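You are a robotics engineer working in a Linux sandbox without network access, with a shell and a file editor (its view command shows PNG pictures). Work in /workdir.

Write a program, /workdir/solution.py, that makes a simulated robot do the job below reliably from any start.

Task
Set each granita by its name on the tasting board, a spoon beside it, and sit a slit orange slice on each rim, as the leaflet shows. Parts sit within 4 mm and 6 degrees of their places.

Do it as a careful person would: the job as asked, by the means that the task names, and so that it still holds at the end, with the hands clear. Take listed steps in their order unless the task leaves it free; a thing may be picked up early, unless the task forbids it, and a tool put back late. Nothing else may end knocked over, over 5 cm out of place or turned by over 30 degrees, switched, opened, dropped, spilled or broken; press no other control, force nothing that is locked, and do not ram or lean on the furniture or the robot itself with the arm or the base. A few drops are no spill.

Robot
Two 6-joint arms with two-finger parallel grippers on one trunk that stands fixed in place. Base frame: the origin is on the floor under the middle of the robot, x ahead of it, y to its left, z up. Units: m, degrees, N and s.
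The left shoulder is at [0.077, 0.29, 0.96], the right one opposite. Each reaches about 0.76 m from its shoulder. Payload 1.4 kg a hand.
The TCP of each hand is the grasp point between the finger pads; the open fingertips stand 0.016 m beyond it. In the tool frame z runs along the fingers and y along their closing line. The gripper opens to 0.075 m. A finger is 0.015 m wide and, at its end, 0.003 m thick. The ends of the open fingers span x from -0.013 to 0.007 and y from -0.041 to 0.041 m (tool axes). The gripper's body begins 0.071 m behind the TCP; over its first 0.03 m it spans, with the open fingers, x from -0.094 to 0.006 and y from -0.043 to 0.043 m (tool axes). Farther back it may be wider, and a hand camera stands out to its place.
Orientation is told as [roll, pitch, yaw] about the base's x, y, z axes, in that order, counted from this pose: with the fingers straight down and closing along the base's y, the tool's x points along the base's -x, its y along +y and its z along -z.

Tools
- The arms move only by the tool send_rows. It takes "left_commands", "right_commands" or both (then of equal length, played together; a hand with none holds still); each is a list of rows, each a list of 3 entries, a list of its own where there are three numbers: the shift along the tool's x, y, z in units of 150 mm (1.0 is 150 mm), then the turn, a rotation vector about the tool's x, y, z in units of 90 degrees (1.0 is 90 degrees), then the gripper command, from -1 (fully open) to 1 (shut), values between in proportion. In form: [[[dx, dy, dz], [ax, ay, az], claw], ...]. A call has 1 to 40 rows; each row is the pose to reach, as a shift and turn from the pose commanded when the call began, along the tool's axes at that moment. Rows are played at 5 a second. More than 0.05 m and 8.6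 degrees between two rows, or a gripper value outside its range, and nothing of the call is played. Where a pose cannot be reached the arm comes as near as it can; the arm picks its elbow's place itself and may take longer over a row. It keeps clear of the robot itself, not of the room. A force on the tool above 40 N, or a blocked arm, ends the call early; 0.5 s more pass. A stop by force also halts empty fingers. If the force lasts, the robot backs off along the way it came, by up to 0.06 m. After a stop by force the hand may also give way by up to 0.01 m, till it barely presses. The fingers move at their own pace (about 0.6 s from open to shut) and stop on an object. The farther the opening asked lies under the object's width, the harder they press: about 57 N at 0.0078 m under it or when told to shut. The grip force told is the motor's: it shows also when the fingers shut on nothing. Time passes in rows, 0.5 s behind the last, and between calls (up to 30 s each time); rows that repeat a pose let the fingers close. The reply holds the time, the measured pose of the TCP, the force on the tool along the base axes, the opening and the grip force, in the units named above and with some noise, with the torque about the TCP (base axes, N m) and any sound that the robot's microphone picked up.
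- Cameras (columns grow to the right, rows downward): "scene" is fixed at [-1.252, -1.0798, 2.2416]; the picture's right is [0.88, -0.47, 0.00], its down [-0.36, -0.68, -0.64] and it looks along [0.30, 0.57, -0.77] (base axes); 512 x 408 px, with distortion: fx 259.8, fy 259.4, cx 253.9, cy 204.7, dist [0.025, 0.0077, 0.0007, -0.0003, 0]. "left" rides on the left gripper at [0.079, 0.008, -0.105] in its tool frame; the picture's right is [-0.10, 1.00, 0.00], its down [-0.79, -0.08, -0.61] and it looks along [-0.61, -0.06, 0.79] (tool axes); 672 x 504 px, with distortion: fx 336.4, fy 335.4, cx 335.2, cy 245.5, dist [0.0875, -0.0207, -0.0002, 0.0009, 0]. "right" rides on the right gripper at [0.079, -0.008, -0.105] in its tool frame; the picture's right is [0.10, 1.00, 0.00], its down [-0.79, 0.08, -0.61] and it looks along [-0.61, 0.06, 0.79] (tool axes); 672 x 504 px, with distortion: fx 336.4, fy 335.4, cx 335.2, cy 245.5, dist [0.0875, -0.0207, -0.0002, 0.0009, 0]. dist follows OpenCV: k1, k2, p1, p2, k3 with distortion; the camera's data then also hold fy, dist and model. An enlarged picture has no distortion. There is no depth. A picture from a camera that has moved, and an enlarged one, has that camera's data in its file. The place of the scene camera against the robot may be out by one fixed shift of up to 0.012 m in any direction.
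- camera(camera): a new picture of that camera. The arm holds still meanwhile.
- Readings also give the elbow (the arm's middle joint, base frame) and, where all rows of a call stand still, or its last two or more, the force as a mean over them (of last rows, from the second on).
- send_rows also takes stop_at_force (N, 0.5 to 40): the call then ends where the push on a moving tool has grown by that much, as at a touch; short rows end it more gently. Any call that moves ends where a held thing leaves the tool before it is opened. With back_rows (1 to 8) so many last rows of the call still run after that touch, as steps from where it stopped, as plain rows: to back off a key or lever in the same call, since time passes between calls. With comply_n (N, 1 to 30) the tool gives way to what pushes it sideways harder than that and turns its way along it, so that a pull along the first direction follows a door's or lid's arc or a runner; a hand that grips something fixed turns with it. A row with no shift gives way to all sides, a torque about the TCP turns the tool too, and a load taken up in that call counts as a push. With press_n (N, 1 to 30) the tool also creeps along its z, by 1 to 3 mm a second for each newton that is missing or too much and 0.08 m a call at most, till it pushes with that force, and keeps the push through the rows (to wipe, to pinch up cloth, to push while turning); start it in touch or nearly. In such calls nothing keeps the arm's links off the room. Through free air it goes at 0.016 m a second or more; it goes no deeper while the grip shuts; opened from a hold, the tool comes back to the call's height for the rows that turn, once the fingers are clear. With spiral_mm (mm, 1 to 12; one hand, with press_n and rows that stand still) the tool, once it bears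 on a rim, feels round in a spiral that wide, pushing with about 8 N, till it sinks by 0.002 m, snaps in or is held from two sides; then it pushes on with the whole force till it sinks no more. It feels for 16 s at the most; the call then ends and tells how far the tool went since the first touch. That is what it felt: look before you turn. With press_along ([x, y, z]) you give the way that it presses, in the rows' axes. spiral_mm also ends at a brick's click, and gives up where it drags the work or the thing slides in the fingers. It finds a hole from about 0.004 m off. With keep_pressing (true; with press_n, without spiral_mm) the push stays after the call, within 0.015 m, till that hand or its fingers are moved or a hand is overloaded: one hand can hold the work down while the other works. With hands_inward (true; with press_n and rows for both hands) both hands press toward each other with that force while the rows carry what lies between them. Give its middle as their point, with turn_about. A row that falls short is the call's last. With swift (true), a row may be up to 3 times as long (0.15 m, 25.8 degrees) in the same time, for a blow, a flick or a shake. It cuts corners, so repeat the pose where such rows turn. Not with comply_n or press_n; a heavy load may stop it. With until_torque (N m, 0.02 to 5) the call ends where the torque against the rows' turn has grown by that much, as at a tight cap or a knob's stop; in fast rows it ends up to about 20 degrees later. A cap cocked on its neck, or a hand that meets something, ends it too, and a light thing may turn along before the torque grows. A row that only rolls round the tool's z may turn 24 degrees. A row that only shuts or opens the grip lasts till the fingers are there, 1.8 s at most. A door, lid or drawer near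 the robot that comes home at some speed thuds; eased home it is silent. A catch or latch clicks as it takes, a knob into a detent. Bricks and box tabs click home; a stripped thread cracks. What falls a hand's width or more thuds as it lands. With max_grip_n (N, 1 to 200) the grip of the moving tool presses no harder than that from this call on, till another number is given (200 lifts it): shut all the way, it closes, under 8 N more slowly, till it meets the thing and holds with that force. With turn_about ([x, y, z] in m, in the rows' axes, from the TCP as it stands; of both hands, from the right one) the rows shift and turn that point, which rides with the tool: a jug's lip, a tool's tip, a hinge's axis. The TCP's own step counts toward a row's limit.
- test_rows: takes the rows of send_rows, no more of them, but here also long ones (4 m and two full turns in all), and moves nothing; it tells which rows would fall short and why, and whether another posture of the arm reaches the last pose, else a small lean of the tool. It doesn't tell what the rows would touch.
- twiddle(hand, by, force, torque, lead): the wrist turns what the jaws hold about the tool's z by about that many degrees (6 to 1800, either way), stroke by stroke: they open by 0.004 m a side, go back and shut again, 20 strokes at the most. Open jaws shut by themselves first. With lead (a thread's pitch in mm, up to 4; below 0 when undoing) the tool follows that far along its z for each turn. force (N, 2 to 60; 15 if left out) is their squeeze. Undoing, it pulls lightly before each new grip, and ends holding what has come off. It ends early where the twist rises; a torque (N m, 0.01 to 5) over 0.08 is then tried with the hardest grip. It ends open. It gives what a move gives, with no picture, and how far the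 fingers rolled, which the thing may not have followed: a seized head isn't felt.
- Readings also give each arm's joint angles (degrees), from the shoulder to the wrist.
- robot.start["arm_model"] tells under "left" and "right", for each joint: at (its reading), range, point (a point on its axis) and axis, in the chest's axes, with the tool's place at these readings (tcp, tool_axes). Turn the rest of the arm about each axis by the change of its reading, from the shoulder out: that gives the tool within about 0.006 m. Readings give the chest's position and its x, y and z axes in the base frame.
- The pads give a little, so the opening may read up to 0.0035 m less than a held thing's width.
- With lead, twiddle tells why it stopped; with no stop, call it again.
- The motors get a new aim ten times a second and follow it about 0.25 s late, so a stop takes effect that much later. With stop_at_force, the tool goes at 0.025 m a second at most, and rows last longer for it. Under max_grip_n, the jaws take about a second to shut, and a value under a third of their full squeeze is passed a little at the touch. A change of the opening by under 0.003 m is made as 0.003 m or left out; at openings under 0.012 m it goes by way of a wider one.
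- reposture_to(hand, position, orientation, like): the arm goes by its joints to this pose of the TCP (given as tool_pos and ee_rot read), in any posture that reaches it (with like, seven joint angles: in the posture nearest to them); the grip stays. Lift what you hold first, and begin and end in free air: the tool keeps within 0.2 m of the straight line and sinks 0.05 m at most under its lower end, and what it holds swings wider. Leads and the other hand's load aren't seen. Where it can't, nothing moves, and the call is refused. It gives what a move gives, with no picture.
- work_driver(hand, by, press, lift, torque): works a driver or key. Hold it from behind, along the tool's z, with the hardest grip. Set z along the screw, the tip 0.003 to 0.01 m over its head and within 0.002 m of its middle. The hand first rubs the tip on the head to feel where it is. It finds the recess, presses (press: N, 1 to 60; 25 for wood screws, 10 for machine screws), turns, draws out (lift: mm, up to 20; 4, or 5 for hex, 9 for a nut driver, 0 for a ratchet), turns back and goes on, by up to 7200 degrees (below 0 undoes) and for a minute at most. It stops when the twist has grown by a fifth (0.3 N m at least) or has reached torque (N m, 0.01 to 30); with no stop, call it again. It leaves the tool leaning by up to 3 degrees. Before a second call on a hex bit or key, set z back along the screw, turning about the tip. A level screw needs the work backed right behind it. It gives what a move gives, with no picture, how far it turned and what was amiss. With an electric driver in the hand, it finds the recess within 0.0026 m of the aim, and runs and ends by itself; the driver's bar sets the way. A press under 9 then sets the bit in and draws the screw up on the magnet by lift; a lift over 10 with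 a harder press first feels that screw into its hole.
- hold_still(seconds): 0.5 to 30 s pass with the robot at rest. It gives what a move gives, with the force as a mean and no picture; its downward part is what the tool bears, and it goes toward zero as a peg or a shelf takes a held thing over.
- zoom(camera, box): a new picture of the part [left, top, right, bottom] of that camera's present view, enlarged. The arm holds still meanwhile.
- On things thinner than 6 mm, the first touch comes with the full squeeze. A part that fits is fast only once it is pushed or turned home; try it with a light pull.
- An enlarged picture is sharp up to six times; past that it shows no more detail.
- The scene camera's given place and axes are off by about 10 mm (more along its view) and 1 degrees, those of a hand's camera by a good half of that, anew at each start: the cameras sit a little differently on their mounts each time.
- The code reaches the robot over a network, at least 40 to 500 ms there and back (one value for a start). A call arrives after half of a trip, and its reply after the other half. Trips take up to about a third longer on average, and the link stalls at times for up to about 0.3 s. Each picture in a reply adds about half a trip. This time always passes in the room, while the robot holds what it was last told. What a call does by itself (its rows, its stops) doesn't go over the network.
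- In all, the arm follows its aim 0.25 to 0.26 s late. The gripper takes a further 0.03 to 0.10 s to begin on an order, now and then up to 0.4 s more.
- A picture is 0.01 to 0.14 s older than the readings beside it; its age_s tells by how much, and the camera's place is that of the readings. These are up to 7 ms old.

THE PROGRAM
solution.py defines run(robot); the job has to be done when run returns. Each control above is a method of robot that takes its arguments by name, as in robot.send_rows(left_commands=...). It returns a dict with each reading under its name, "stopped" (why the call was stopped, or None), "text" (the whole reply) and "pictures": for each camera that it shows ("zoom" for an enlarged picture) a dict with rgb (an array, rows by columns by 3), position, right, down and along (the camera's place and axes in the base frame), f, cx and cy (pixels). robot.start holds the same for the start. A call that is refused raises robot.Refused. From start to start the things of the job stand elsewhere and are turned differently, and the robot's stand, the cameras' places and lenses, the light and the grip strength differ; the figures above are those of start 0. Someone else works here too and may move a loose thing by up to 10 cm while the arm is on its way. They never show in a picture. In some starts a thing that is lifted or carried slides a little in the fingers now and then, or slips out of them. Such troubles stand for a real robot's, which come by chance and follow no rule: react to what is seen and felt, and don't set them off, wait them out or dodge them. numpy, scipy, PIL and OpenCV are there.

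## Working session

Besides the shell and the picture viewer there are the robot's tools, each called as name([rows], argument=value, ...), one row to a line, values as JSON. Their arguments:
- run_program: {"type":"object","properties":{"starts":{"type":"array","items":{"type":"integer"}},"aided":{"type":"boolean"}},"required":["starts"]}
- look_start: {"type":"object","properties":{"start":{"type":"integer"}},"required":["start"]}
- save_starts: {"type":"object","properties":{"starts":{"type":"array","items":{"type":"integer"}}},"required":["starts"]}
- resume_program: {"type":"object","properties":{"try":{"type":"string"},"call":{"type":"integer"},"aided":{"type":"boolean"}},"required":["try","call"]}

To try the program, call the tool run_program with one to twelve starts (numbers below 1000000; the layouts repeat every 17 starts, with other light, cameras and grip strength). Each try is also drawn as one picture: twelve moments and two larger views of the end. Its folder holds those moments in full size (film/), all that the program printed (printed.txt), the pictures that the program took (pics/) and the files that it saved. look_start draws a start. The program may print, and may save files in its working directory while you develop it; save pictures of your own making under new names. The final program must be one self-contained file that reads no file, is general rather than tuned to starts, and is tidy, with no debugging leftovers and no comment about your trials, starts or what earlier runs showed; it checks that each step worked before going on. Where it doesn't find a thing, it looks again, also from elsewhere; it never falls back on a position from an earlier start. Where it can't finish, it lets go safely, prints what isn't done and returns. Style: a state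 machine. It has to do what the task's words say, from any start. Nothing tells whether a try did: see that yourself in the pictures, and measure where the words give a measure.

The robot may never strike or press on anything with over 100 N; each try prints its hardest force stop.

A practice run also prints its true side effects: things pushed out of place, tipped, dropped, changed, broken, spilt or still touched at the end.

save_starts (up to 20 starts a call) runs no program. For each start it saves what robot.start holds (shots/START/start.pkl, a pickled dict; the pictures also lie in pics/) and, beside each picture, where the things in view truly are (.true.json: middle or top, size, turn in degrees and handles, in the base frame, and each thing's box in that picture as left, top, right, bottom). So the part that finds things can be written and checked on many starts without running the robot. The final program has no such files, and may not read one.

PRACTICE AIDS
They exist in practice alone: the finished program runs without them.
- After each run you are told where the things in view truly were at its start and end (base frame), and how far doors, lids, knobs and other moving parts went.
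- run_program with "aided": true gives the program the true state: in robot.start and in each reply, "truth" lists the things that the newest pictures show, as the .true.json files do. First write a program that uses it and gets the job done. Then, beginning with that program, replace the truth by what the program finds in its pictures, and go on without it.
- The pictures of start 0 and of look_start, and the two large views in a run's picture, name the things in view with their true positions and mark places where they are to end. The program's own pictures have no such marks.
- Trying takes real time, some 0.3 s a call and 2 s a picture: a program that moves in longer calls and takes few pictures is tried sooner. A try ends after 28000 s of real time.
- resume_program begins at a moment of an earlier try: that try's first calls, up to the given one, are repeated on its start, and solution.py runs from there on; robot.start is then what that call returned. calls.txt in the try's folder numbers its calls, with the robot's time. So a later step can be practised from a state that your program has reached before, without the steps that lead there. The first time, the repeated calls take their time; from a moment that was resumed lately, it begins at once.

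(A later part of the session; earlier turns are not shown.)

```bash
cd /workdir && cat src/30_view.py src/40_shapes.py src/50_calib.py
```

```text
# ---------------------------------------------------------------- pictures

def sample(image, uv):
    """Bilinear values of an image at pixel positions of any array shape."""
    flat = np.asarray(uv, np.float32).reshape(-1, 2)
    padded = np.zeros((len(flat) // 1000 + 1) * 2000, np.float32).reshape(-1, 2)
    padded[:len(flat)] = flat
    values = cv2.remap(image, padded.reshape(-1, 1000, 2), None, cv2.INTER_LINEAR,
                       borderMode=cv2.BORDER_REPLICATE)
    return values.reshape((-1,) + image.shape[2:])[:len(flat)].reshape(uv.shape[:-1] + image.shape[2:])


def lens(picture, rays):
    """Pixels of points given in the camera's frame; far outside the picture if out of sight."""
    depth = np.maximum(rays[..., 2], 1e-4)
    x, y = rays[..., 0] / depth, rays[..., 1] / depth
    if "dist" in picture:
        k1, k2, p1, p2, k3 = picture["dist"]
        r2 = np.minimum(x * x + y * y, 2.0)
        x, y = np.clip(x, -3, 3), np.clip(y, -3, 3)
        k = 1 + r2 * (k1 + r2 * (k2 + r2 * k3))
        x, y = (x * k + 2 * p1 * x * y + p2 * (r2 + 2 * x * x),
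                y * k + p1 * (r2 + 2 * y * y) + 2 * p2 * x * y)
    return np.clip(np.stack([picture["cx"] + picture["f"] * x,
                             picture["cy"] + picture.get("fy", picture["f"]) * y], -1), -9e3, 9e3)


BLUR = {"edge": (0.6, 0.3), "outer": (0.6, 0.3), "hand": (0.6, 0.3), "wood": (2.5, 1.5), "lip": (0.7, 0.3), "peel": (0.9, 0.3)}


class View:
    """A hand camera's picture, with the arm's state at that moment."""

    def __init__(self, arm, picture):
        self.arm, self.picture = arm, picture
        self.read, self.lag, self.width = arm.read.copy(), arm.lag(), arm.width
        self.rgb = cv2.GaussianBlur(picture["rgb"].astype(np.float32), (0, 0), 0.7)
        self.free = np.zeros(self.rgb.shape[:2], np.uint8)
        self.free[4:-4, 4:-4] = 1
        self.slope = None

    def mask_robot(self, margin=4):
        hidden = np.zeros_like(self.free)
        beam = carry(inv(self.camera()), BEAM_TOP)
        for rays in [carry(inv(self.arm.mount), piece) for piece in hand_pieces(self.width)] + [beam[beam[:, 2] > 0.01]]:
            if len(rays):
                cv2.fillConvexPoly(hidden, cv2.convexHull(lens(self.picture, rays).astype(np.int32)), 1)
        self.free[4:-4, 4:-4] = 1 - cv2.dilate(hidden, np.ones((2 * margin + 1,) * 2))[4:-4, 4:-4]
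        return self

    def grain(self):
        return grain(cv2.GaussianBlur(self.rgb, (0, 0), 0.7))

    def camera(self, error=0.0):
        return self.arm.tool(self.arm.true_joints(self.read, self.lag) + error) @ self.arm.mount

    def shows(self, rays):
        return (sample(self.free, lens(self.picture, rays)) > 0) & (rays[..., 2] > 0.02)

    def at(self, points, image=None):
        """The picture's values at points of the room, and which of them it shows."""
        rays = carry(inv(self.camera()), points)
        return sample(self.rgb if image is None else image, lens(self.picture, rays)), self.shows(rays)

    def across(self, kind, uv, normal, reach, scale):
        """Strength of an edge of this kind along each normal, where 1 is just about telling."""
        pad = 6 + int(2 * scale)
        spots = uv[:, None] + np.arange(-reach - pad, reach + pad + 1)[:, None] * normal[:, None]
        if kind == "hand":
            return np.abs(np.sum(sample(self.slope, spots) * normal[:, None], axis=2))[:, pad:-pad] / 0.15
        along = normal[:, None, ::-1] * [-1.5, 1.5]
        rgb = sample(self.rgb, np.array([spots - along, spots, spots + along])).mean(axis=0)
        smooth = ndimage.gaussian_filter1d
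        if kind == "wood":
            strength = -smooth(yellowness(rgb), 1.8, 1, order=1) / 0.015
        elif kind == "peel":
            strength = -smooth(orangeness(rgb), 1.2, 1, order=1) / 0.025
        else:
            strength = np.linalg.norm(smooth(np.sqrt(rgb + 5), 0.7, 1, order=1), axis=2) / 0.15
        if kind == "outer":
            strength = 3 * np.tanh(strength / 3) + 0.02 * strength
            beyond = np.max([np.roll(strength, -k, axis=1) for k in range(4, pad + 1)], axis=0)
            peaks = (strength > np.roll(strength, 1, axis=1)) & (strength >= np.roll(strength, -1, axis=1))
            strength = strength * ndimage.maximum_filter1d(peaks / np.maximum(1, 0.5 + beyond), 3, axis=1)
        if kind == "lip":
            half = max(1.3, 0.85 * scale)
            strength = np.sqrt(np.prod([ndimage.shift(strength, (0, s), order=1) for s in (half, -half)], axis=0))
            strength = smooth(strength, 0.4 * half, 1)
        return strength[:, pad:-pad]


def yellowness(rgb):
    return (rgb[..., 1] - rgb[..., 2]) / (rgb[..., 1] + rgb[..., 2] + 12)


def orangeness(rgb):
    return (rgb[..., 0] - rgb[..., 2]) / (rgb[..., 0] + rgb[..., 2] + 12)


def floor_grid(x, y, z, step):
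    """Points of a level grid; rows run along y and columns along x."""
    xs, ys = np.meshgrid(np.arange(*x, step), np.arange(*y, step))
    return np.dstack([xs, ys, np.full_like(xs, z)])


def summits(score, apart, least):
    """Cells of a map's local maxima above a level, highest first."""
    cells = np.argwhere((score == ndimage.maximum_filter(score, 2 * apart + 1)) & (score > least))
    return sorted(map(tuple, cells), key=lambda cell: -score[cell])


def strokes(corners, step):
    """Short strokes (pairs of points, m) spaced along a polyline that is given in mm."""
    corners = np.array(corners, float)
    along = np.r_[0, np.cumsum(np.linalg.norm(np.diff(corners, axis=0), axis=1))]
    count = max(1, round(along[-1] / step))
    at = (np.arange(count)[:, None] + [0.5, 0.52]) * along[-1] / count
    return np.stack([np.interp(at, along, c) for c in corners.T], -1) * MM


def circle(radius, z, count=48, centre=(0, 0), span=(0, 360)):
    """Strokes along a level circle that is given in mm, anticlockwise."""
    a = np.radians(span[0] + (np.arange(count)[:, None] + [0.5, 0.52]) * (span[1] - span[0]) / count)
    return np.stack([centre[0] + radius * np.cos(a), centre[1] + radius * np.sin(a), z + 0 * a], -1) * MM


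def rectangle(x, y, z):
    return strokes([(-x, -y, z), (x, -y, z), (x, y, z), (-x, y, z), (-x, -y, z)], 4)


def edge_peaks(strength, reach, count=4):
    """The strongest peaks in profiles across an outline: offsets in pixels and weights up to 1."""
    before, here, after = strength[:, :-2], strength[:, 1:-1], strength[:, 2:]
    middle = here.shape[1] // 2
    peak = (here > before) & (here >= after) & (np.abs(np.arange(here.shape[1]) - middle) <= reach[:, None])
    offset = np.arange(here.shape[1]) - middle + 0.5 * (after - before) / np.maximum(2 * here - before - after, 1e-6)
    height = np.where(peak, np.maximum(here, 0), 0)
    best = np.argsort(-height, axis=1)[:, :count]
    height = np.take_along_axis(height, best, 1)
    weight = height ** 2 / (height ** 2 + 1) * (0.6 + 0.4 * height / (height[:, :1] + 1e-9))
    return np.where(height > 0, np.take_along_axis(offset, best, 1), 1e3), weight


def agree(J, offsets, weights, blur, x, scatter, tries):
    """The change of x that lays most strokes on a peak, annealed from several random starts."""
    changes = np.random.default_rng(0).normal(size=(tries, len(x))) * scatter
    changes[0] = 0
    widest = max(1.0, 0.5 * scatter * np.median(np.linalg.norm(J, axis=1) / blur))
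    for width in list(np.geomspace(widest, 1.0, 7)) + [1.0, 1.0]:
        sigma = width * blur
        miss = offsets - (changes @ J.T)[:, :, None]
        likely = weights / (1 + (miss / sigma[:, None]) ** 2 / 4) ** 2
        pick = likely.argmax(axis=2)[:, :, None]
        miss, likely = np.take_along_axis(miss, pick, 2)[..., 0], np.take_along_axis(likely, pick, 2)[..., 0]
        weighted = (0.5 * likely / sigma ** 2)[:, None, :] * J.T
        knowledge = weighted @ J + np.eye(len(x))
        changes += np.linalg.solve(knowledge, weighted @ miss[..., None] - (x + changes)[..., None])[..., 0]
    best = np.argmax(likely.sum(axis=1) - 0.5 * np.sum((x + changes) ** 2, axis=1))
    return changes[best], knowledge[best], likely[best], miss[best]


Fit = collections.namedtuple("Fit", "x covariance match seen")


def snap(shape, place, views, spread, start=None, scatters=(1.0, 0.25, 0.0), tries=24):
    """Fit a shape's outline to the edges in pictures.

    place(x, view) is the shape's pose in a camera's frame, spread the uncertainty of x (values
    or a matrix root), and shape(eye) gives (kind of edge, strokes) pairs as seen from a point.
    The result tells how well the visible strokes match, and what share of them is visible.
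    """
    root = np.diag(spread) if np.ndim(spread) == 1 else spread
    x = np.zeros(root.shape[1]) if start is None else np.linalg.lstsq(root, start, rcond=None)[0]
    for scatter in scatters:
        parts, total = [], 0
        for view in views:
            T = place(root @ x, view)
            nudged = np.array([place(root @ (x + 0.01 * e), view) for e in np.eye(len(x))])
            for kind, lines in shape(inv(T)[:3, 3]):
                total += len(lines)
                lines = lines[view.shows(carry(T, lines[:, 0]))]
                if not len(lines):
                    continue
                uv = lens(view.picture, carry(T, lines))
                normal = unit(uv[:, 1] - uv[:, 0])[:, ::-1] * [-1, 1]
                moved = lens(view.picture, lines[:, 0] @ nudged[:, :3, :3].transpose(0, 2, 1) + nudged[:, None, :3, 3])
                J = np.sum((moved - uv[:, 0]) * normal, axis=2).T / 0.01
                reach = np.minimum(2.5 * scatter * np.linalg.norm(J, axis=1), 70) + 4
                scale = view.picture["f"] * MM / carry(T, lines[:, 0])[:, 2]
                strength = view.across(kind, uv[:, 0], normal, int(reach.max()) + 1, scale.mean())
                parts.append((J, *edge_peaks(strength, reach), np.hypot(BLUR[kind][0], BLUR[kind][1] * scale)))
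        if sum(len(part[0]) for part in parts) < 8:
            return Fit(root @ x, root @ root.T, 0.0, 0.0)
        change, knowledge, likely, _ = agree(*map(np.concatenate, zip(*parts)), x, scatter, tries if scatter else 1)
        x = x + change
    return Fit(root @ x, root @ np.linalg.solve(knowledge, root.T), likely.mean(), len(likely) / total)


# ---------------------------------------------------------------- shapes, in mm

TABLE = 0.75
BOARD_TOP = TABLE + 0.018
BEAM_TOP = floor_grid((-0.11, 0.18), (-0.435, 0.44), 0.867, 0.029).reshape(-1, 3)
FINGER_BACK = [(8.1, 2.06, 8.9), (8.1, 4.0, -2.1), (8.25, 6.24, -15.35), (8.4, 13.94, -34.1), (8.5, 22.9, -56.1)]
FINGER_EDGE = [(-8.9, -0.1, 8.9), (-14.8, -0.14, 2.75), (-26.85, 0.5, -11.1), (-49.8, 2.12, -36.1)]
FINGER_TIP = [(8.8, 0.24, 9.9), (8.5, 1.1, 10.15)]


def hand_pieces(width):
    """Convex pieces of the gripper, as the hand's own camera sees it."""
    tip = FINGER_TIP + FINGER_BACK[:3] + FINGER_EDGE + [(8, 0, -15)]
    root = FINGER_BACK[2:] + FINGER_EDGE[2:] + [(8, 0, -15), (8.5, 28, -68), (-80, 2, -68)]
    pieces = [(np.array(part) * MM + [0, width / 2, 0]) * [1, side, 1] for part in (tip, root) for side in (1, -1)]
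    return pieces + [np.array([(10, y, z) for y in (-50, 0, 50) for z in (-59, -85)]) * MM]


def open_fingers(eye):
    one = np.vstack([strokes(FINGER_BACK, 2), strokes(FINGER_EDGE, 3), strokes(FINGER_TIP, 0.3)]) + [0, OPEN / 2, 0]
    return [("hand", np.vstack([one, one * [1, -1, 1]]))]


PITCH, HOLLOW = 116, 4
RECESS, RECESS_RADIUS = (-198, 18), 29
SLOT, SLOT_SIZE = (-142, 0), (29, 126.8)
BOARD_CORNERS = np.array([(-245, -75, 0), (245, -75, 0), (245, 75, 0), (-245, 75, 0)])


def board_sides(eye):
    """The board's upper edges, and for each whether the side below it faces the eye."""
    for a, b in zip(BOARD_CORNERS, np.roll(BOARD_CORNERS, -1, axis=0)):
        yield strokes([a, b], 9), np.cross(b - a, UP) @ (eye / MM - a) > 0


def board_outline(eye):
    return [("wood", np.vstack([edge - facing * 0.018 * UP for edge, facing in board_sides(eye)]))]


def hollow_rims():
    """Strokes round the recesses and slots, anticlockwise."""
    lines, (w, h) = [], np.array(SLOT_SIZE) / 2
    for k in range(4):
        x, y = SLOT[0] + k * PITCH, SLOT[1]
        lines.append(circle(RECESS_RADIUS, 0, 24, (RECESS[0] + k * PITCH, RECESS[1])))
        for s in (1, -1):
            lines += [strokes([(x + s * w, y - s * (h - 7), 0), (x + s * w, y + s * (h - 7), 0)], 12),
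                      strokes([(x + s * 9, y + s * h, 0), (x - s * 9, y + s * h, 0)], 6)]
    return np.vstack(lines)


def board_edges(eye):
    rims = hollow_rims()
    inward = unit(np.cross(UP, rims[:, 1] - rims[:, 0]))
    walls = np.sum(inward * unit(eye - rims[:, 0]), axis=1) > 0.3
    lines = [rims[walls], rims[walls] - HOLLOW * MM * UP, rims[~walls][::2]]
    for edge, facing in board_sides(eye):
        lines += [edge] + [edge[::2] - 0.018 * UP] * int(facing)
    return [("edge", np.vstack(lines))]


# The spoon lies on z = 0 with its bowl toward +x: place, half width and height of its edge.
SPOON = np.array([(-59.3, 0, 1.5), (-57.5, 3.8, 1.9), (-53, 5.2, 2), (-45, 4.9, 3.1), (-30, 3.8, 4.7), (-15, 2.6, 6.1),
                  (0, 1.8, 7.2), (10, 1.8, 7.3), (17, 1.9, 5.6), (21, 3.6, 4.1), (25, 8.4, 4.3), (31, 11.7, 5.3),
                  (38, 12.3, 6.7), (46, 11, 7.2), (53, 8.1, 7.2), (57.5, 4, 7.2), (58.9, 0, 7.4)])


def spoon_edges(eye):
    return [("edge", strokes(np.vstack([SPOON * [1, -1, 1], SPOON[-2::-1]]), 2.5))]


def rounded(lines, radius, eye):
    """The silhouette, to the right as the eye sees it, of a tube round some strokes."""
    return lines + radius * MM * unit(np.cross(lines[:, 1:] - lines[:, :1], eye - lines))


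def unhidden(lines, eye, radius, low, high):
    """The strokes that an upright cylinder round the origin does not hide."""
    sight = lines[:, :1] / MM + unit(eye - lines[:, :1]) * np.arange(10, 120, 6)[:, None]
    inside = (np.hypot(sight[..., 0], sight[..., 1]) < radius) & (sight[..., 2] > low) & (sight[..., 2] < high)
    return lines[~inside.any(axis=1)]


RIM_RADIUS, RIM_HEIGHT, FOOT_RADIUS = 37, 86, 28


def glass_edges(eye):
    """The lip, and the silhouettes of bowl, stem and foot."""
    towards, far = bearing(eye), np.hypot(*eye[:2]) / MM + 1
    half = np.degrees(np.arccos(min(1, (31 + 0.08 * eye[2] / MM) / far)))
    bowl, base = [], [circle(FOOT_RADIUS, 1, 48)]
    if half > 50:
        bowl.append(rounded(circle(28.4, 41.9, 18, span=(towards - half, towards + half)), 6, eye))
        for side in (1, -1):
            bowl.append(carry(rz(towards + side * half), strokes([(34.5, 0, 44), (37.5, 0, 83)][::side], 3.5)))
            base.append(carry(rz(towards + side * 88), strokes([(7, 0, 12), (7, 0, 32)][::side], 2)))
    return [("lip", unhidden(circle(RIM_RADIUS, RIM_HEIGHT - 1, 64), eye, 21, 70, 102)),
            ("outer", np.vstack(bowl + [unhidden(np.vstack(base), eye, 35, 38, 86)]))]


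def slot_pose(k):
    return shift((SLOT[0] + k * PITCH) * MM, SLOT[1] * MM, -HOLLOW * MM) @ rz(90)


def recess_pose(k):
    return shift((RECESS[0] + k * PITCH) * MM, RECESS[1] * MM, -HOLLOW * MM)


# A slice's z is its normal and its slit opens toward -y.
SLICE_RADIUS, SLIT_END = 16, 3
ON_RIM = shift(-RIM_RADIUS * MM, 0, (RIM_HEIGHT - SLIT_END) * MM) @ rx(90)


def slice_edges(eye):
    """The peel's silhouette, and the slit if a face is turned to the eye."""
    lines = circle(SLICE_RADIUS - 1, 0, 48, span=(-72, 252))
    lines = rounded(lines if eye[2] > 0 else lines[:, ::-1], 1, eye)
    lines[..., 2] += 0.5 * MM * np.sign(lines[:, :1, 2])
    if abs(unit(eye)[2]) > 0.7:
        half = np.array([(-3.7, -15.3, 0), (-1.6, -10.5, 0), (-1.6, SLIT_END, 0)])
        slit = strokes(np.vstack([half, half[::-1] * [-1, 1, 1]]), 1.8)
        lines = np.vstack([lines, slit if eye[2] > 0 else slit[:, ::-1]])
    return [("peel", lines)]


def rail_edges(eye):
    return [("edge", np.vstack([rectangle(75, 22, 4), strokes([(-70, 0, 34), (70, 0, 34)], 6)]))]


def rest_edges(eye):
    ends = [strokes([(x, -50, 5), (x, 50, 5)], 4) for x in (-85, 85)]
    return [("edge", np.vstack(ends + [strokes([(-80, y, 14), (80, y, 14)], 6) for y in (-51, -41, 28, 51)]))]


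EDGES = {"spoon": spoon_edges, "glass": glass_edges, "slice": slice_edges, "rail": rail_edges, "rest": rest_edges}


# ---------------------------------------------------------------- finding the board, and calibrating on it

OFFSETS = np.array([0.7, 0.6, 0.6, 2.8, 2, 2.8])         # degrees by which the joints' readings may be out
JITTER = np.array([0.07, 0.05, 0.05, 0.08, 0.12, 0.1])   # degrees by which they stray from any model


def lock_board(place, view, spread):
    """Fit the board in one picture, both directly and by way of its wood-coloured silhouette."""
    rough = snap(board_outline, place, [view], spread, scatters=(1, 0.5))
    return max(snap(board_edges, place, [view], spread, scatters=(0.7, 0.2, 0.05, 0)),
               snap(board_edges, place, [view], spread, rough.x, (0.1, 0.03, 0)), key=lambda fit: fit.match)


def spot_board(views, step=0.008):
    """Rough pose of the board: the board-sized wood-coloured patch whose edges fit best, or None."""
    grid = floor_grid((-0.2, 1.1), (-1.0, 1.0), BOARD_TOP, step)
    tint, seen = 0.0, 0.0
    for view in views:
        rgb, shown = view.at(grid)
        wood = np.interp(yellowness(rgb), [0.05, 0.25, 0.38, 0.45], [0, 1, 1, 0]) * (rgb[..., 0] > 1.05 * rgb[..., 1])
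        tint, seen = tint + wood * shown, seen + shown
    tint = np.where(seen > 0, tint / np.maximum(seen, 1), 0.3).astype(np.float32)
    reachable = np.all([np.linalg.norm(grid - shoulder(hand), axis=2) < 0.92 for hand in SIDE], axis=0)
    window = floor_grid((-38 * step, 38.5 * step), (-38 * step, 38.5 * step), 0, step)
    yaws, scores = range(-160, -19, 4), []
    for yaw in yaws:
        beyond = (np.abs(carry(rz(-yaw), window)) - BOARD_CORNERS[2] * MM)[..., :2].max(axis=2)
        inside, round_it = beyond < 0, (beyond > 0.01) & (beyond < 0.045)
        scores.append(cv2.filter2D(tint, -1, inside / inside.sum() - round_it / round_it.sum()) * reachable)
    for cell in summits(np.max(scores, axis=0), 8, 0.05)[:4]:
        guess = move(grid[cell]) @ rz(yaws[np.argmax(scores, axis=0)[cell]])

        def place(x, view):
            return inv(view.camera(x[:6]) @ move(x[9:] * MM)) @ guess @ twist([x[6], x[7], 0, 0, 0, x[8]])

        fits = [lock_board(place, view, np.r_[OFFSETS, 25, 20, 4, 5, 5, 5]) for view in views]
        fits = [fit.x for fit in fits if fit.match > 0.68 and fit.seen > 0.4]
        if fits:
            x = np.median(fits, axis=0)
            return guess @ twist([x[6], x[7], 0, 0, 0, x[8]])
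    return None


def fit_mount(arm, views):
    """Place the camera on the hand by the fingers' outline, which all its pictures share."""
    tones = [np.sqrt(view.rgb.mean(axis=2) + 5) for view in views]
    common = View(arm, views[0].picture)
    common.slope = np.median([np.dstack([cv2.Sobel(t, -1, 1, 0), cv2.Sobel(t, -1, 0, 1)]) / 8 for t in tones], axis=0)
    told = arm.told_mounts[0]
    fit = snap(open_fingers, lambda x, view: inv(told @ twist(x)), [common], [5, 5, 8, 0.6, 0.6, 0.6],
               scatters=(1.3, 0.7, 0.2, 0), tries=40)
    arm.mount = told @ twist(fit.x)
    for view in views:
        view.mask_robot()
    return fit


def calibrate(arms, views, board):
    """Estimate both arms' reading errors and the board's pose, taking in one picture after another."""
    own = np.r_[OFFSETS, 0.6, 0.6, 0.6, 0.5, 0.5, 0.2, 0.1, 0.05, 0.5, 3, 2, 2, 0.3, 0.3, 0.25, 0.15, 0.05]
    spread = np.r_[own, own, 25, 25, 4]
    x, mounts = np.zeros(len(spread)), {arm: arm.mount for arm in arms}

    def apply(x, arm):
        e = x[arms.index(arm) * len(own):]
        arm.offset, arm.gain, arm.droop = e[:6], e[6:12], e[14]
        arm.wind_up = WIND_UP + [e[12], 0, 0, 0, e[13], 0]
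        arm.base = move(shoulder(arm.hand)) @ twist([*e[15:20], 0]) @ move(-shoulder(arm.hand))
        arm.mount = twist([0, 0, 0, *e[20:23]]) @ mounts[arm]
        return board @ twist([x[-3], x[-2], 0, 0, 0, x[-1]])

    def place(change, view):
        moved = apply(x + change[6:], view.arm)
        return inv(view.camera(change[:6])) @ moved

    matched = []
    for _ in range(2):
        covariance = np.diag(spread ** 2)
        trusted, matched = matched, []
        for view in trusted + [view for view in views if view not in trusted]:
            root = linalg.block_diag(np.diag(JITTER), np.linalg.cholesky(covariance))
            if view in trusted:
                fit = snap(board_edges, place, [view], root, scatters=(0.03, 0))
            else:
                fit = lock_board(place, view, root)
            view.fit = fit
            if fit.match > 0.68 and fit.seen > 0.25:
                x, covariance = x + fit.x[6:], fit.covariance[6:, 6:]
                matched.append(view)
    return [apply(x, arm) for arm in arms][0], matched
```

```bash
cd /workdir && cat src/60_locate.py src/70_space.py src/75_plan.py src/80_job.py
```

```text
# ---------------------------------------------------------------- finding things

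MIDDLE = {"spoon": 0.005, "glass": 0.06, "slice": 0.0, "rail": 0.015, "rest": 0.01}   # height of a thing's middle
FLAVOURS = {"passion fruit": (198, 172, 75), "raspberry": (150, 52, 65), "mint": (115, 165, 100), "coffee": (90, 62, 47)}


class Thing:
    def __init__(self, kind, pose, flavour=None):
        self.kind, self.pose, self.flavour = kind, pose, flavour

    def middle(self, pose=None):
        return carry(self.pose if pose is None else pose, MIDDLE[self.kind] * UP)


def locate(shape, guess, views, spread, wobble=0.15, **search):
    """Refine a thing's pose from several pictures; spread is in its own axes, in mm and degrees."""
    eyes = {view: (k, inv(view.camera())) for k, view in enumerate(views)}

    def place(x, view):
        k, eye = eyes[view]
        return twist([0, 0, 0, x[6 + 2 * k], x[7 + 2 * k], 0]) @ eye @ guess @ twist(x)

    fit = snap(shape, place, views, np.r_[spread, np.full(2 * len(views), wobble if views[1:] else 1e-3)], **search)
    return guess @ twist(fit.x), fit


def witnesses(views, point, count=4):
    """The nearest views that show a point and most of what is round it, from well above."""
    near = point + circle(25, 0, 8)[:, 0]
    lines = {view: view.camera()[:3, 3] - point for view in views if view.at(near)[1].mean() > 0.7}
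    ranked = sorted(lines, key=lambda view: np.linalg.norm(lines[view]))
    return [view for view in ranked if np.linalg.norm(lines[view]) < 0.62 and unit(lines[view])[2] > 0.35][:count]


def grain(rgb):
    """The direction of a picture's edges as doubled angles, in vectors that are longer the clearer the edge is."""
    dx, dy = (cv2.Sobel(np.sqrt(rgb + 5), -1, *axes) / 8 for axes in ((1, 0), (0, 1)))
    field = np.dstack([np.sum(dy * dy - dx * dx, axis=2), np.sum(-2 * dx * dy, axis=2)])
    return cv2.GaussianBlur(field / (np.sum(dx * dx + dy * dy, axis=2, keepdims=True) + 0.05), (0, 0), 0.8)


def pattern(lines):
    """The grain that strokes would give, weighted so that no one direction outvotes the others."""
    angle = np.radians(bearing(lines[:, 1] - lines[:, 0]))
    weight = np.sum(np.cos(angle - angle[:, None]) ** 12, axis=1) ** -0.8
    return np.c_[np.cos(2 * angle), np.sin(2 * angle)] * (weight / weight.sum())[:, None]


def evidence(kind, pose, views):
    """How well the pictures' grain follows a thing's outline, where 0 is chance and 1 is perfect."""
    total = 0.0
    for view in views:
        T = inv(view.camera()) @ pose
        rays = carry(T, np.vstack([lines for _, lines in EDGES[kind](inv(T)[:3, 3])]))
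        uv = lens(view.picture, rays)
        total += np.sum((sample(view.grain, uv[:, 0]) * pattern(uv))[view.shows(rays[:, 0])])
    return total / (len(views) + 0.3)


def warmth(rgb):
    """0 for the grey of steel or china, up to 1 for the colour of wood."""
    return np.float32(np.interp(orangeness(rgb), [0.06, 0.28], [0, 1]))


def sightings(view, search):
    """(score, pose) wherever the edges in a picture run along an outline that stands at some level."""
    x, y = view.camera()[:2, 3:] + [-0.45, 0.45]
    grid = floor_grid(x, y, search.level + search.outline[..., 2].mean(), search.step)
    cells = np.argwhere(view.at(grid[::10, ::10])[1]) * 10
    if len(cells) < 20:
        return []
    grid = grid[cells[:, 0].min():cells[:, 0].max() + 10, cells[:, 1].min():cells[:, 1].max() + 10]
    rgb, shown = view.at(grid)
    field, warm, scores = grain(rgb) * shown[..., None], cv2.blur(warmth(rgb), (9, 9)), []
    for yaw in search.yaws:
        turned = carry(rz(yaw), search.outline)
        spots = np.round(turned[:, 0, 1::-1] / search.step).astype(int)
        size = np.abs(spots).max(axis=0)
        kernel = np.zeros((*(2 * size + 1), 2), np.float32)
        np.add.at(kernel, tuple((spots + size).T), pattern(turned))
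        scores.append(sum(cv2.filter2D(field[..., k], -1, kernel[..., k], borderType=cv2.BORDER_CONSTANT) for k in (0, 1)))
        for spot in search.grey:
            scores[-1] -= 0.25 * np.roll(warm, -(carry(rz(yaw), spot)[1::-1] / search.step).astype(int), (0, 1))
    best, which = np.max(scores, axis=0), np.argmax(scores, axis=0)
    return [(best[cell], shift(*grid[cell][:2], search.level) @ rz(search.yaws[which[cell]]))
            for cell in summits(best, 8, 0.2)[:10]]


def flavour_at(pose, views):
    """The flavour whose colour a glass's heap has, or None."""
    heap = carry(pose, np.vstack([circle(r, z, 12)[:, 0] for r, z in ((5, 98), (9, 94), (12, 88))]))
    seen = np.vstack([rgb[shown] for rgb, shown in (view.at(heap) for view in views)] + [[(1, 1, 1)]])
    angles = {name: np.linalg.norm(unit(np.median(seen, axis=0)) - unit(rgb)) for name, rgb in FLAVOURS.items()}
    flavour_at.last = np.median(seen, axis=0).astype(int).tolist(), round(float(min(angles.values())), 2)
    return min(angles, key=angles.get) if min(angles.values()) < 0.16 else None


# Spread tells how far off a sighting may be, in mm and degrees; grey lists spots that have no colour.
Search = collections.namedtuple("Search", "outline level yaws step spread grey")
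SEARCH = {
    "spoon": Search(spoon_edges(UP)[0][1], TABLE + 0.009, range(0, 360, 4), 0.0015, [4, 4, 7, 4, 6, 3], [(0.04, 0, 0.003)]),
    "glass": Search(circle(RIM_RADIUS, RIM_HEIGHT - 1, 100), TABLE + 0.005, [0], 0.0015, [5, 5, 8, 2, 2, 0.01], []),
    "rail": Search(rectangle(75, 22, 4), TABLE, range(0, 180, 3), 0.002, [3, 3, 1.5, 0.3, 0.3, 2], [(0, 0, 0.004)]),
    "rest": Search(rectangle(85, 53, 6), TABLE, range(0, 180, 3), 0.004, [4, 4, 1.5, 0.3, 0.3, 2], [(0, 0, 0.005)]),
}


def discover(kind, views, solids):
    """(evidence, thing) for the things of a kind that some pictures show outside the solids, the surest first."""
    search, found, tried = SEARCH[kind], [], []
    for score, guess in sorted((s for view in views for s in sightings(view, search)), key=lambda s: -s[0]):
        middle = Thing(kind, guess).middle()
        if len(tried) > 28 or any(np.abs(gap(guess, T)).max() < 4.5 for T in tried) or distance(middle, solids) < -8:
            continue
        tried.append(guess)
        near = witnesses(views, middle)
        for turn in (0, 180) if kind == "rest" else (0,):
            pose, fit = locate(EDGES[kind], guess @ rz(turn), near, search.spread, 0.25)
            if fit.seen > 0.4 and np.abs(fit.x[:6] / search.spread).max() < 5:
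                warm = sum(warmth(view.at(carry(pose, spot))[0]) for view in near for spot in search.grey) / len(near)
                found.append(((evidence(kind, pose, near) + fit.match) / 2 - 0.25 * warm,
                              Thing(kind, pose, flavour_at(pose, near) if kind == "glass" else None)))
                found[-1][1].dbg = (round(float(score), 2), len(near), round(float(fit.match), 2)) + (flavour_at.last if kind == "glass" else ())
    return distinct(found, 0.015)


def distinct(found, apart):
    kept = []
    for match, thing in sorted(found, key=lambda find: -find[0]):
        if all(np.linalg.norm(thing.middle() - other.middle()) > apart for _, other in kept):
            kept.append((match, thing))
    return kept


def peel_likeness(rgb):
    hue = (rgb[..., 0] - rgb[..., 1]) / (rgb[..., 0] + rgb[..., 1] + 12)
    return np.float32(np.interp(orangeness(rgb), [0.35, 0.6], [0, 1]) * np.interp(hue, [0.09, 0.15, 0.42, 0.5], [0, 1, 1, 0]))


def orient_slice(centre, views):
    """(score, pose) of the disc near a point that is most orange within and least so round about."""
    tilt, yaw = combinations((20, 45, 70, 90), range(0, 360, 10))
    turns = np.concatenate([np.eye(4)[None], rz(yaw) @ rx(tilt)])
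    poses = (move(centre + np.transpose(combinations(*[(-3 * MM, 0, 3 * MM)] * 3)))[:, None] @ turns).reshape(-1, 4, 4)
    within = carry(poses, np.vstack([circle(14, 0, 16)[:, 0], circle(8, 0, 8)[:, 0]]))
    ring = carry(poses, circle(SLICE_RADIUS, 0, 16)[:, 0])
    scores, maps = 0.0, {view: peel_likeness(view.rgb) for view in views}
    for view in views:
        sight = view.camera()[:3, 3] - centre
        outward = unit(np.cross(np.roll(ring, -1, axis=1) - np.roll(ring, 1, axis=1), sight))
        outward *= np.sign(poses[:, :3, 2] @ sight)[:, None, None]
        scores += view.at(within, maps[view])[0].mean(axis=1) - view.at(ring + 0.004 * outward, maps[view])[0].mean(axis=1)
    pose = poses[np.argmax(scores)]
    if abs(pose[2, 2]) > 0.5:
        turned = pose @ rz(np.arange(0, 360, 6))
        slit = carry(turned, strokes([(0, -5, 0), (0, -14, 0)], 1)[:, 0])
        pose = turned[np.argmin(sum(view.at(slit, maps[view])[0].mean(axis=1) for view in views))]
    return scores.max() / len(views), pose


def discover_slices(views, solids, step=0.004):
    """(match, thing) for the slices, found where the orange patches of several pictures meet in space."""
    levels = TABLE + np.array([2, 10, 19, 31, 45, 80, 97]) * MM
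    grid = np.array([floor_grid((-0.1, 0.95), (-0.85, 0.85), level, step) for level in levels])
    orange, seen = 0.0, 0.0
    for view in views:
        value, shown = view.at(grid, cv2.dilate(peel_likeness(view.rgb), np.ones((5, 5))))
        orange, seen = orange + value * shown, seen + shown
    score = orange / (seen + 0.7)
    score[score > 0.1] *= distance(grid[score > 0.1], solids) > -3
    found = []
    for cell in summits(ndimage.gaussian_filter(score, (0, 0.8, 0.8)), 4, 0.3)[:24]:
        near = witnesses(views, grid[cell])
        if near[1:]:
            score_, guess = orient_slice(grid[cell], near)
            pose, fit = locate(slice_edges, guess, near, [3, 3, 3, 8, 8, 3], 0.25)
            found.append((min(fit.match, score_ + 0.2), Thing("slice", pose)))
            found[-1][1].dbg = (round(float(score[cell]), 2), len(near), round(float(score_), 2), round(float(fit.match), 2))
    return distinct(found, 0.012)


# ---------------------------------------------------------------- free space

# A solid is (low corner, high corner) in mm: a box if these are x, y, z, a ring or disc if they are radius, z.
SOLIDS = {
    "spoon": [((-59, -5, 0), (-25, 5, 6)), ((-25, -3, 0), (22, 3, 8.5)), ((22, -12.3, 0), (59, 12.3, 8))],
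    "glass": [((35.5, 45), (38, 90)), ((-9, 40), (36, 69)), ((-9, 69), (25, 78)), ((-9, 78), (20.5, 94)),
              ((-9, 94), (17, 101)), ((-9, 101), (11, 107)), ((-9, 0), (8, 40)), ((-9, 0), (27, 5))],
    "slice": [((-9, -1.5), (16, 1.5))],
    "rail": [((-75, -22, 0), (75, 22, 4)), ((-75, -1, 0), (75, 1, 34))],
    "rest": [((-85, -52, 0), (85, 52, 6)), ((-85, 30, 0), (85, 52, 14)), ((-85, -52, 0), (85, -30, 14))],
    "board": [((-245, -75, -18), (245, 75, -4)), ((-245, 63, -4), (245, 75, 0)), ((-245, -75, -4), (245, -63, 0))]
    + [((-243.5 + k * PITCH, -75, -4), (min(245, -156.5 + k * PITCH), 75, 0)) for k in range(5)],
    "leaflet": [((-290, 0, 0), (290, 200, 290))],
    "unseen": [((-1500, -1500, 0), (1500, 1500, 112))],
    "link": [((-9, -65), (75, 65))],
}


def distance(points, things):
    """Distance in mm from each point to the table or the nearest of the (kind, pose) things."""
    flat = points.reshape(-1, 3)
    least = (flat[:, 2] - TABLE) / MM
    for kind, pose in things:
        size = np.linalg.norm(np.abs(SOLIDS[kind]).max(axis=(0, 1))) * MM
        near = np.flatnonzero(np.sum((flat - pose[:3, 3]) ** 2, axis=1) < (size + 0.075) ** 2)
        local = carry(inv(pose), flat[near]) / MM
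        if len(SOLIDS[kind][0][0]) == 2:
            local = np.c_[np.hypot(local[:, 0], local[:, 1]), local[:, 2]]
        for low, high in SOLIDS[kind]:
            out = np.maximum(low - local, local - high)
            least[near] = np.minimum(least[near], np.linalg.norm(np.maximum(out, 0), axis=1) + np.minimum(out.max(axis=1), 0))
    return least.reshape(points.shape[:-1])


def hand_balls(width):
    """Balls (x, y, z, radius in mm) that cover the hand, with more room the farther from the fingertips."""
    balls = []
    for z, count in ((9, 4), (4, 4), (-2, 4), (-9, 5), (-17, 5), (-27, 5), (-38, 5), (-50, 5), (-63, 5)):
        r = np.interp(-z, [-9, 2, 15, 34, 63], [1, 2, 3.1, 7, 13])
        for x in np.linspace(8.3 - r, -6 + 0.9 * (z - 9) + r, count):
            balls += [(x, side * (width / MM / 2 + r), z, r + max(0, -z - 9) * 0.08) for side in (1, -1)]
    balls += [(x, y, -82, 22) for x in (-10, -44, -78) for y in (-34, 0, 34)]
    balls += [(-44, 0, -120, 40), (-44, 0, -166, 50), (76, 0, -122, 26), (42, 0, -130, 14), (12, 0, -130, 14)]
    return np.array(balls)


def arm_points(arm, q):
    elbow, end, wrist, tool = (link[..., :3, 3] for link in links(arm.hand, q))
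    return np.stack([elbow, (2 * elbow + end) / 3, (elbow + 2 * end) / 3, end, wrist, (wrist + 2 * tool) / 3], axis=-2)


def clearance(arm, q, width, things, load=None):
    """Least room in mm that hand, arm and load (points in tool axes) have in each posture."""
    balls = hand_balls(width)
    if load is not None:
        balls = np.vstack([balls, np.c_[load / MM, np.ones(len(load))]])
    points = np.concatenate([carry(arm.tool(q), balls[:, :3] * MM), arm_points(arm, q)[:, :4]], axis=1)
    return (distance(points, things) - np.r_[balls[:, 3], 55, 45, 45, 50]).min(axis=1)


def strain(arm, q):
    """How awkward postures are: near the joints' ends, nearly stretched or near the trunk."""
    spare = arm.spare(q)
    cost = np.sum(np.maximum(0, 1 - spare / [15, 15, 25, 14, 18, 14]) ** 2 * [3, 3, 8, 3, 3, 3], axis=-1)
    points = np.concatenate([arm_points(arm, q)[..., 3:, :], (arm.tool(q) @ arm.mount)[..., None, :3, 3]], axis=-2)
    trunk = np.hypot(points[..., 0], np.maximum(0, np.abs(points[..., 1]) - 0.3)).min(axis=-1)
    return np.where((spare.min(axis=-1) > 3.5) & (trunk > 0.17), cost, np.inf)


def route(arm, goal, things, room, load=None, level=False):
    """Postures that lead to a goal posture with so much room; level keeps a load upright."""
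    def stations(q):
        T = arm.tool(q)
        back = unit((shoulder(arm.hand) - T[:3, 3]) * [1, 1, 0])
        rise, pull = np.array([(30, 0), (35, 15), (35, 70), (35, 130), (80, 25), (80, 90), (140, 45), (140, 110)]).T * MM
        raised = arm.solve(move(rise[:, None] * UP + pull[:, None] * back) @ T)
        raised = np.vstack([raised] + [q - [0, lift, -0.5 * lift, 0.3 * lift, 0, 0] for lift in (12, 25) if not level])
        return [q] + list(raised[np.isfinite(strain(arm, raised))])

    def leg(a, b):
        return arm.line(arm.tool(a), arm.tool(b)) if level else np.linspace(a, b, int(length(a, b) / 12) + 2)[1:]

    def length(a, b):
        return np.linalg.norm((a - b) * [10, 9, 6, 4, 3, 2])

    start = arm.joints()
    ends = np.minimum(room, clearance(arm, np.array([start, goal]), arm.width, things, load) - 1)
    options = sorted(itertools.product(stations(start), stations(goal)),
                     key=lambda via: 1.2 * length(start, via[0]) + length(*via) + 1.2 * length(via[1], goal))
    for first, second in options:
        knots = np.vstack([leg(start, first), leg(first, second), leg(second, goal)])
        tips = arm.tool(np.vstack([start, knots]))[:, :3, 3]
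        gone = np.cumsum(np.linalg.norm(np.diff(tips, axis=0), axis=1)) / MM
        needed = np.min([room + 0 * gone, ends[0] + 0.15 * gone, ends[1] + 0.15 * (gone[-1] - gone)], axis=0)
        reachable = arm.spare(knots).min() >= min(2, arm.spare(start).min(), arm.spare(goal).min()) - 0.5
        if reachable and (clearance(arm, knots, arm.width, things, load) >= needed).all():
            return knots
    raise Setback(f"the {arm.hand} arm has no free way")


def viewpoint(arm, at, things, reach=0.26, elevation=60, heading=None, roll=None, room=22):
    """Cost and posture for seeing a point clear of the fingers, as near as can be to the wishes given."""
    headings, elevations, rolls, scales = combinations(
        range(-150, 121, 15), range(15, 91, 7), range(-90, 91, 22), (0.85, 1, 1.2, 1.5, 1.9))
    tools = (move(at) @ rz(headings) @ ry(elevations - 90) @ rz(rolls) @ shift(0, 0, reach * scales)
             @ ry(17) @ DOWN @ move(-arm.mount[:3, 3]))
    q = arm.solve(tools)
    cost = np.abs(elevations - elevation) / 10 + 6 * np.abs(np.log(scales)) + np.abs(q - arm.joints()).max(axis=1) / 120
    cost += np.abs(q[:, 4]) / 100 + (np.abs(rolls) / 100 if roll is None else np.abs(rolls - roll) / 15)
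    cost += 0 if heading is None else np.abs(wrap(headings - heading)) / 15
    near = np.flatnonzero(arm.spare(q).min(axis=1) > 3.5)
    cost = cost[near] + 2 * strain(arm, q[near])
    seen = [thing for thing in things if thing[0] != "unseen"]
    order = np.argsort(cost)[:min(400, np.isfinite(cost).sum())]
    for batch in np.array_split(order, 8):
        postures = q[near[batch]]
        eyes = (arm.tool(postures) @ arm.mount)[:, None, :3, 3]
        sight = at + unit(eyes - at) * np.arange(0.065, 0.2, 0.015)[:, None]
        free = (clearance(arm, postures, arm.width, things) > room) & (distance(sight, seen).min(axis=1) > 8)
        if free.any():
            return cost[batch][free][0], postures[free][0]
    return np.inf, None


# ---------------------------------------------------------------- choosing grips

# Grips are tool poses in a thing's frame; turns are the thing's symmetries; opening is the fingers' gap beside it.
Grips = collections.namedtuple("Grips", "poses costs turns opening room")


def fingertip(tilt):
    """The tool tilted toward +x, with the lower corner of its fingertips at the origin."""
    return ry(-tilt) @ DOWN @ shift(np.interp(tilt, [-10, 10], [0.004, -0.008]), 0, -0.010)


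def spoon_grips():
    """Across the handle's arch, from either end."""
    along, heading, tilt, lean = combinations((-32, -20, -8, 2), (0, 180), range(-30, 61, 5), (-10, 0, 10))
    poses = shift(along * MM, 0, 0.006) @ rz(heading) @ rx(lean) @ shift(0, 0, -0.0042) @ fingertip(tilt)
    costs = ((along + 5) / 16) ** 2 + np.abs(lean) / 5 + np.maximum(0, tilt - 40) / 15 + np.maximum(0, 20 - tilt) / 40
    return Grips(poses, costs, np.eye(4)[None], 0.016, 0.0)


def glass_grips():
    """A pinch on the wall at either side, between the rim and the granita."""
    side, tilt = combinations((1, -1), range(10, 76, 5))
    poses = shift(0, side * 0.037, 0.09) @ rx(-3 * side) @ shift(0, 0, -0.014) @ fingertip(tilt)
    return Grips(poses, np.abs(tilt - 45) / 20, rz(np.arange(0, 360, 8)), 0.014, 0.5)


def slice_grips():
    """Across the peel, leaning out from the glass so that the inner finger stays above the granita."""
    heading, lean, tilt = combinations((90, -90), range(20, 66, 5), range(-50, 71, 5))
    poses = rx(-90) @ ry(-lean) @ rz(heading) @ shift(0, 0, -0.0055) @ fingertip(tilt)
    costs = np.abs(lean - 45) / 30 + np.maximum(0, tilt - 50) / 8 + np.maximum(0, -tilt) / 20
    return Grips(poses, costs, ry(np.array([0, 180])), 0.037, -3.0)


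GRIPS = {"spoon": spoon_grips(), "glass": glass_grips(), "slice": slice_grips()}
HOVER = {"spoon": 0.02, "glass": 0.026, "slice": 0.028}
Leg = collections.namedtuple("Leg", "cost arm grip start end")


def grip_costs(arm, kind, pose, things, wanted=None):
    """For each grip, what it costs at a thing's pose, and with which of the thing's symmetries."""
    grips = GRIPS[kind]
    tools = (pose @ grips.turns)[None] @ grips.poses[:, None]
    q = arm.solve(np.array([tools, shift(0, 0, HOVER[kind]) @ tools]))
    costs = np.full(tools.shape[:2], np.inf)
    near = (arm.spare(q).min(axis=(0, 3)) > 3.5) & (True if wanted is None else wanted[:, None])
    if near.any():
        room = np.minimum(*(clearance(arm, level[near], grips.opening, things) for level in q)) - grips.room
        costs[near] = strain(arm, q[:, near]).max(axis=0) + np.where(room > 0, 4 * np.exp(-np.abs(room) / 2.5), np.inf)
    return costs.min(axis=1), grips.turns[costs.argmin(axis=1)]


def best_leg(arms, kind, start, end, things):
    """The easiest way to take a thing from one pose to another in one grip."""
    legs = []
    for arm in arms:
        at_start, start_turns = grip_costs(arm, kind, start, things)
        at_end, end_turns = grip_costs(arm, kind, end, things, np.isfinite(at_start))
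        costs = at_start + at_end + GRIPS[kind].costs
        k = costs.argmin()
        legs.append(Leg(costs[k], arm, GRIPS[kind].poses[k], start @ start_turns[k], end @ end_turns[k]))
    return min(legs, key=lambda leg: leg.cost)


# ---------------------------------------------------------------- the job

class Cell:
    """The two arms and what is known of the table."""

    def __init__(self, robot):
        self.arms = [Arm(robot, hand) for hand in SIDE]
        self.lenses = {arm: robot.start["pictures"][arm.hand] for arm in self.arms}
        self.board, self.things, self.active = None, [], None

    def obstacles(self, but=()):
        known = [(thing.kind, thing.pose) for thing in self.things if thing not in but]
        leaflet = self.board @ shift(0, 0.095, TABLE - BOARD_TOP) @ rx(-10)
        return [("board", self.board), ("leaflet", leaflet)] + (known or [("unseen", shift(0, 0, TABLE))])

    def parked(self, arm):
        return np.array([SIDE[arm.hand] * 30, -20, 100, 75, 0, 0])

    def travel(self, arm, q, room=22, **carrying):
        """Take an arm to a posture, once the other one is out of the way."""
        if self.active not in (None, arm):
            self.travel(self.active, self.parked(self.active))
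        self.active = arm
        arm.sweep(route(arm, q, self.obstacles(), room, **carrying), 36)

    def look(self, arm, points=None, margin=12):
        """A view from where the hand is, enlarged on some points if they are given."""
        box = None
        if points is not None:
            whole = self.lenses[arm]
            size = np.array(whole["rgb"].shape[1::-1])
            uv = np.clip(lens(whole, carry(inv(arm.tool() @ arm.mount), points)), 0, size)
            half = size / 2 * max(1 / 6, *(np.ptp(uv, axis=0) + 2 * margin) / size)
            centre = np.clip((uv.min(axis=0) + uv.max(axis=0)) / 2, half, size - half)
            if half[0] < 0.36 * size[0]:
                box = np.r_[centre - half, centre + half].astype(int).tolist()
        return View(arm, arm.picture(box)).mask_robot()

    def get_bearings(self):
        views = {arm: [] for arm in self.arms}
        for arm in self.arms:
            arm.reposture(self.parked(arm))
        for arm in self.arms:
            for swing in (20, -10, -35):
                arm.sweep(np.linspace(arm.joints(), [SIDE[arm.hand] * swing, 15, 66, 78, 0, 0], 8), 36)
                views[arm].append(self.look(arm).mask_robot(14))
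            arm.sweep(np.linspace(arm.joints(), self.parked(arm), 8), 36)
        surveys = sum(views.values(), [])
        self.board = spot_board(surveys)
        for arm in self.arms:
            s, ahead = SIDE[arm.hand], bearing(self.board[:3, 1])
            for x, y, reach, elevation, heading, roll in (
                    (30, 0, 0.42, 50, -20, 15), (140, 0, 0.3, 50, 0, 0), (140, -30, 0.32, 28, 5, 0),
                    (20, -20, 0.3, 35, -25, 0), (-60, -30, 0.32, 35, -20, 0), (60, -30, 0.3, 40, 15, -25),
                    (80, -90, 0.3, 70, None, -80), (80, -90, 0.3, 70, None, 80)):
                _, q = viewpoint(arm, carry(self.board, [-s * x * MM, y * MM, 0]), self.obstacles(), reach, elevation,
                                 None if heading is None else ahead + s * heading, s * roll, 30)
                if q is not None:
                    self.travel(arm, q, 30)
                    views[arm].append(self.look(arm))
            fit_mount(arm, views[arm])
        close = [view for pair in itertools.zip_longest(*views.values()) for view in pair if view and view not in surveys]
        self.board, matched = calibrate(self.arms, close, self.board)
        self.views = surveys + close
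```

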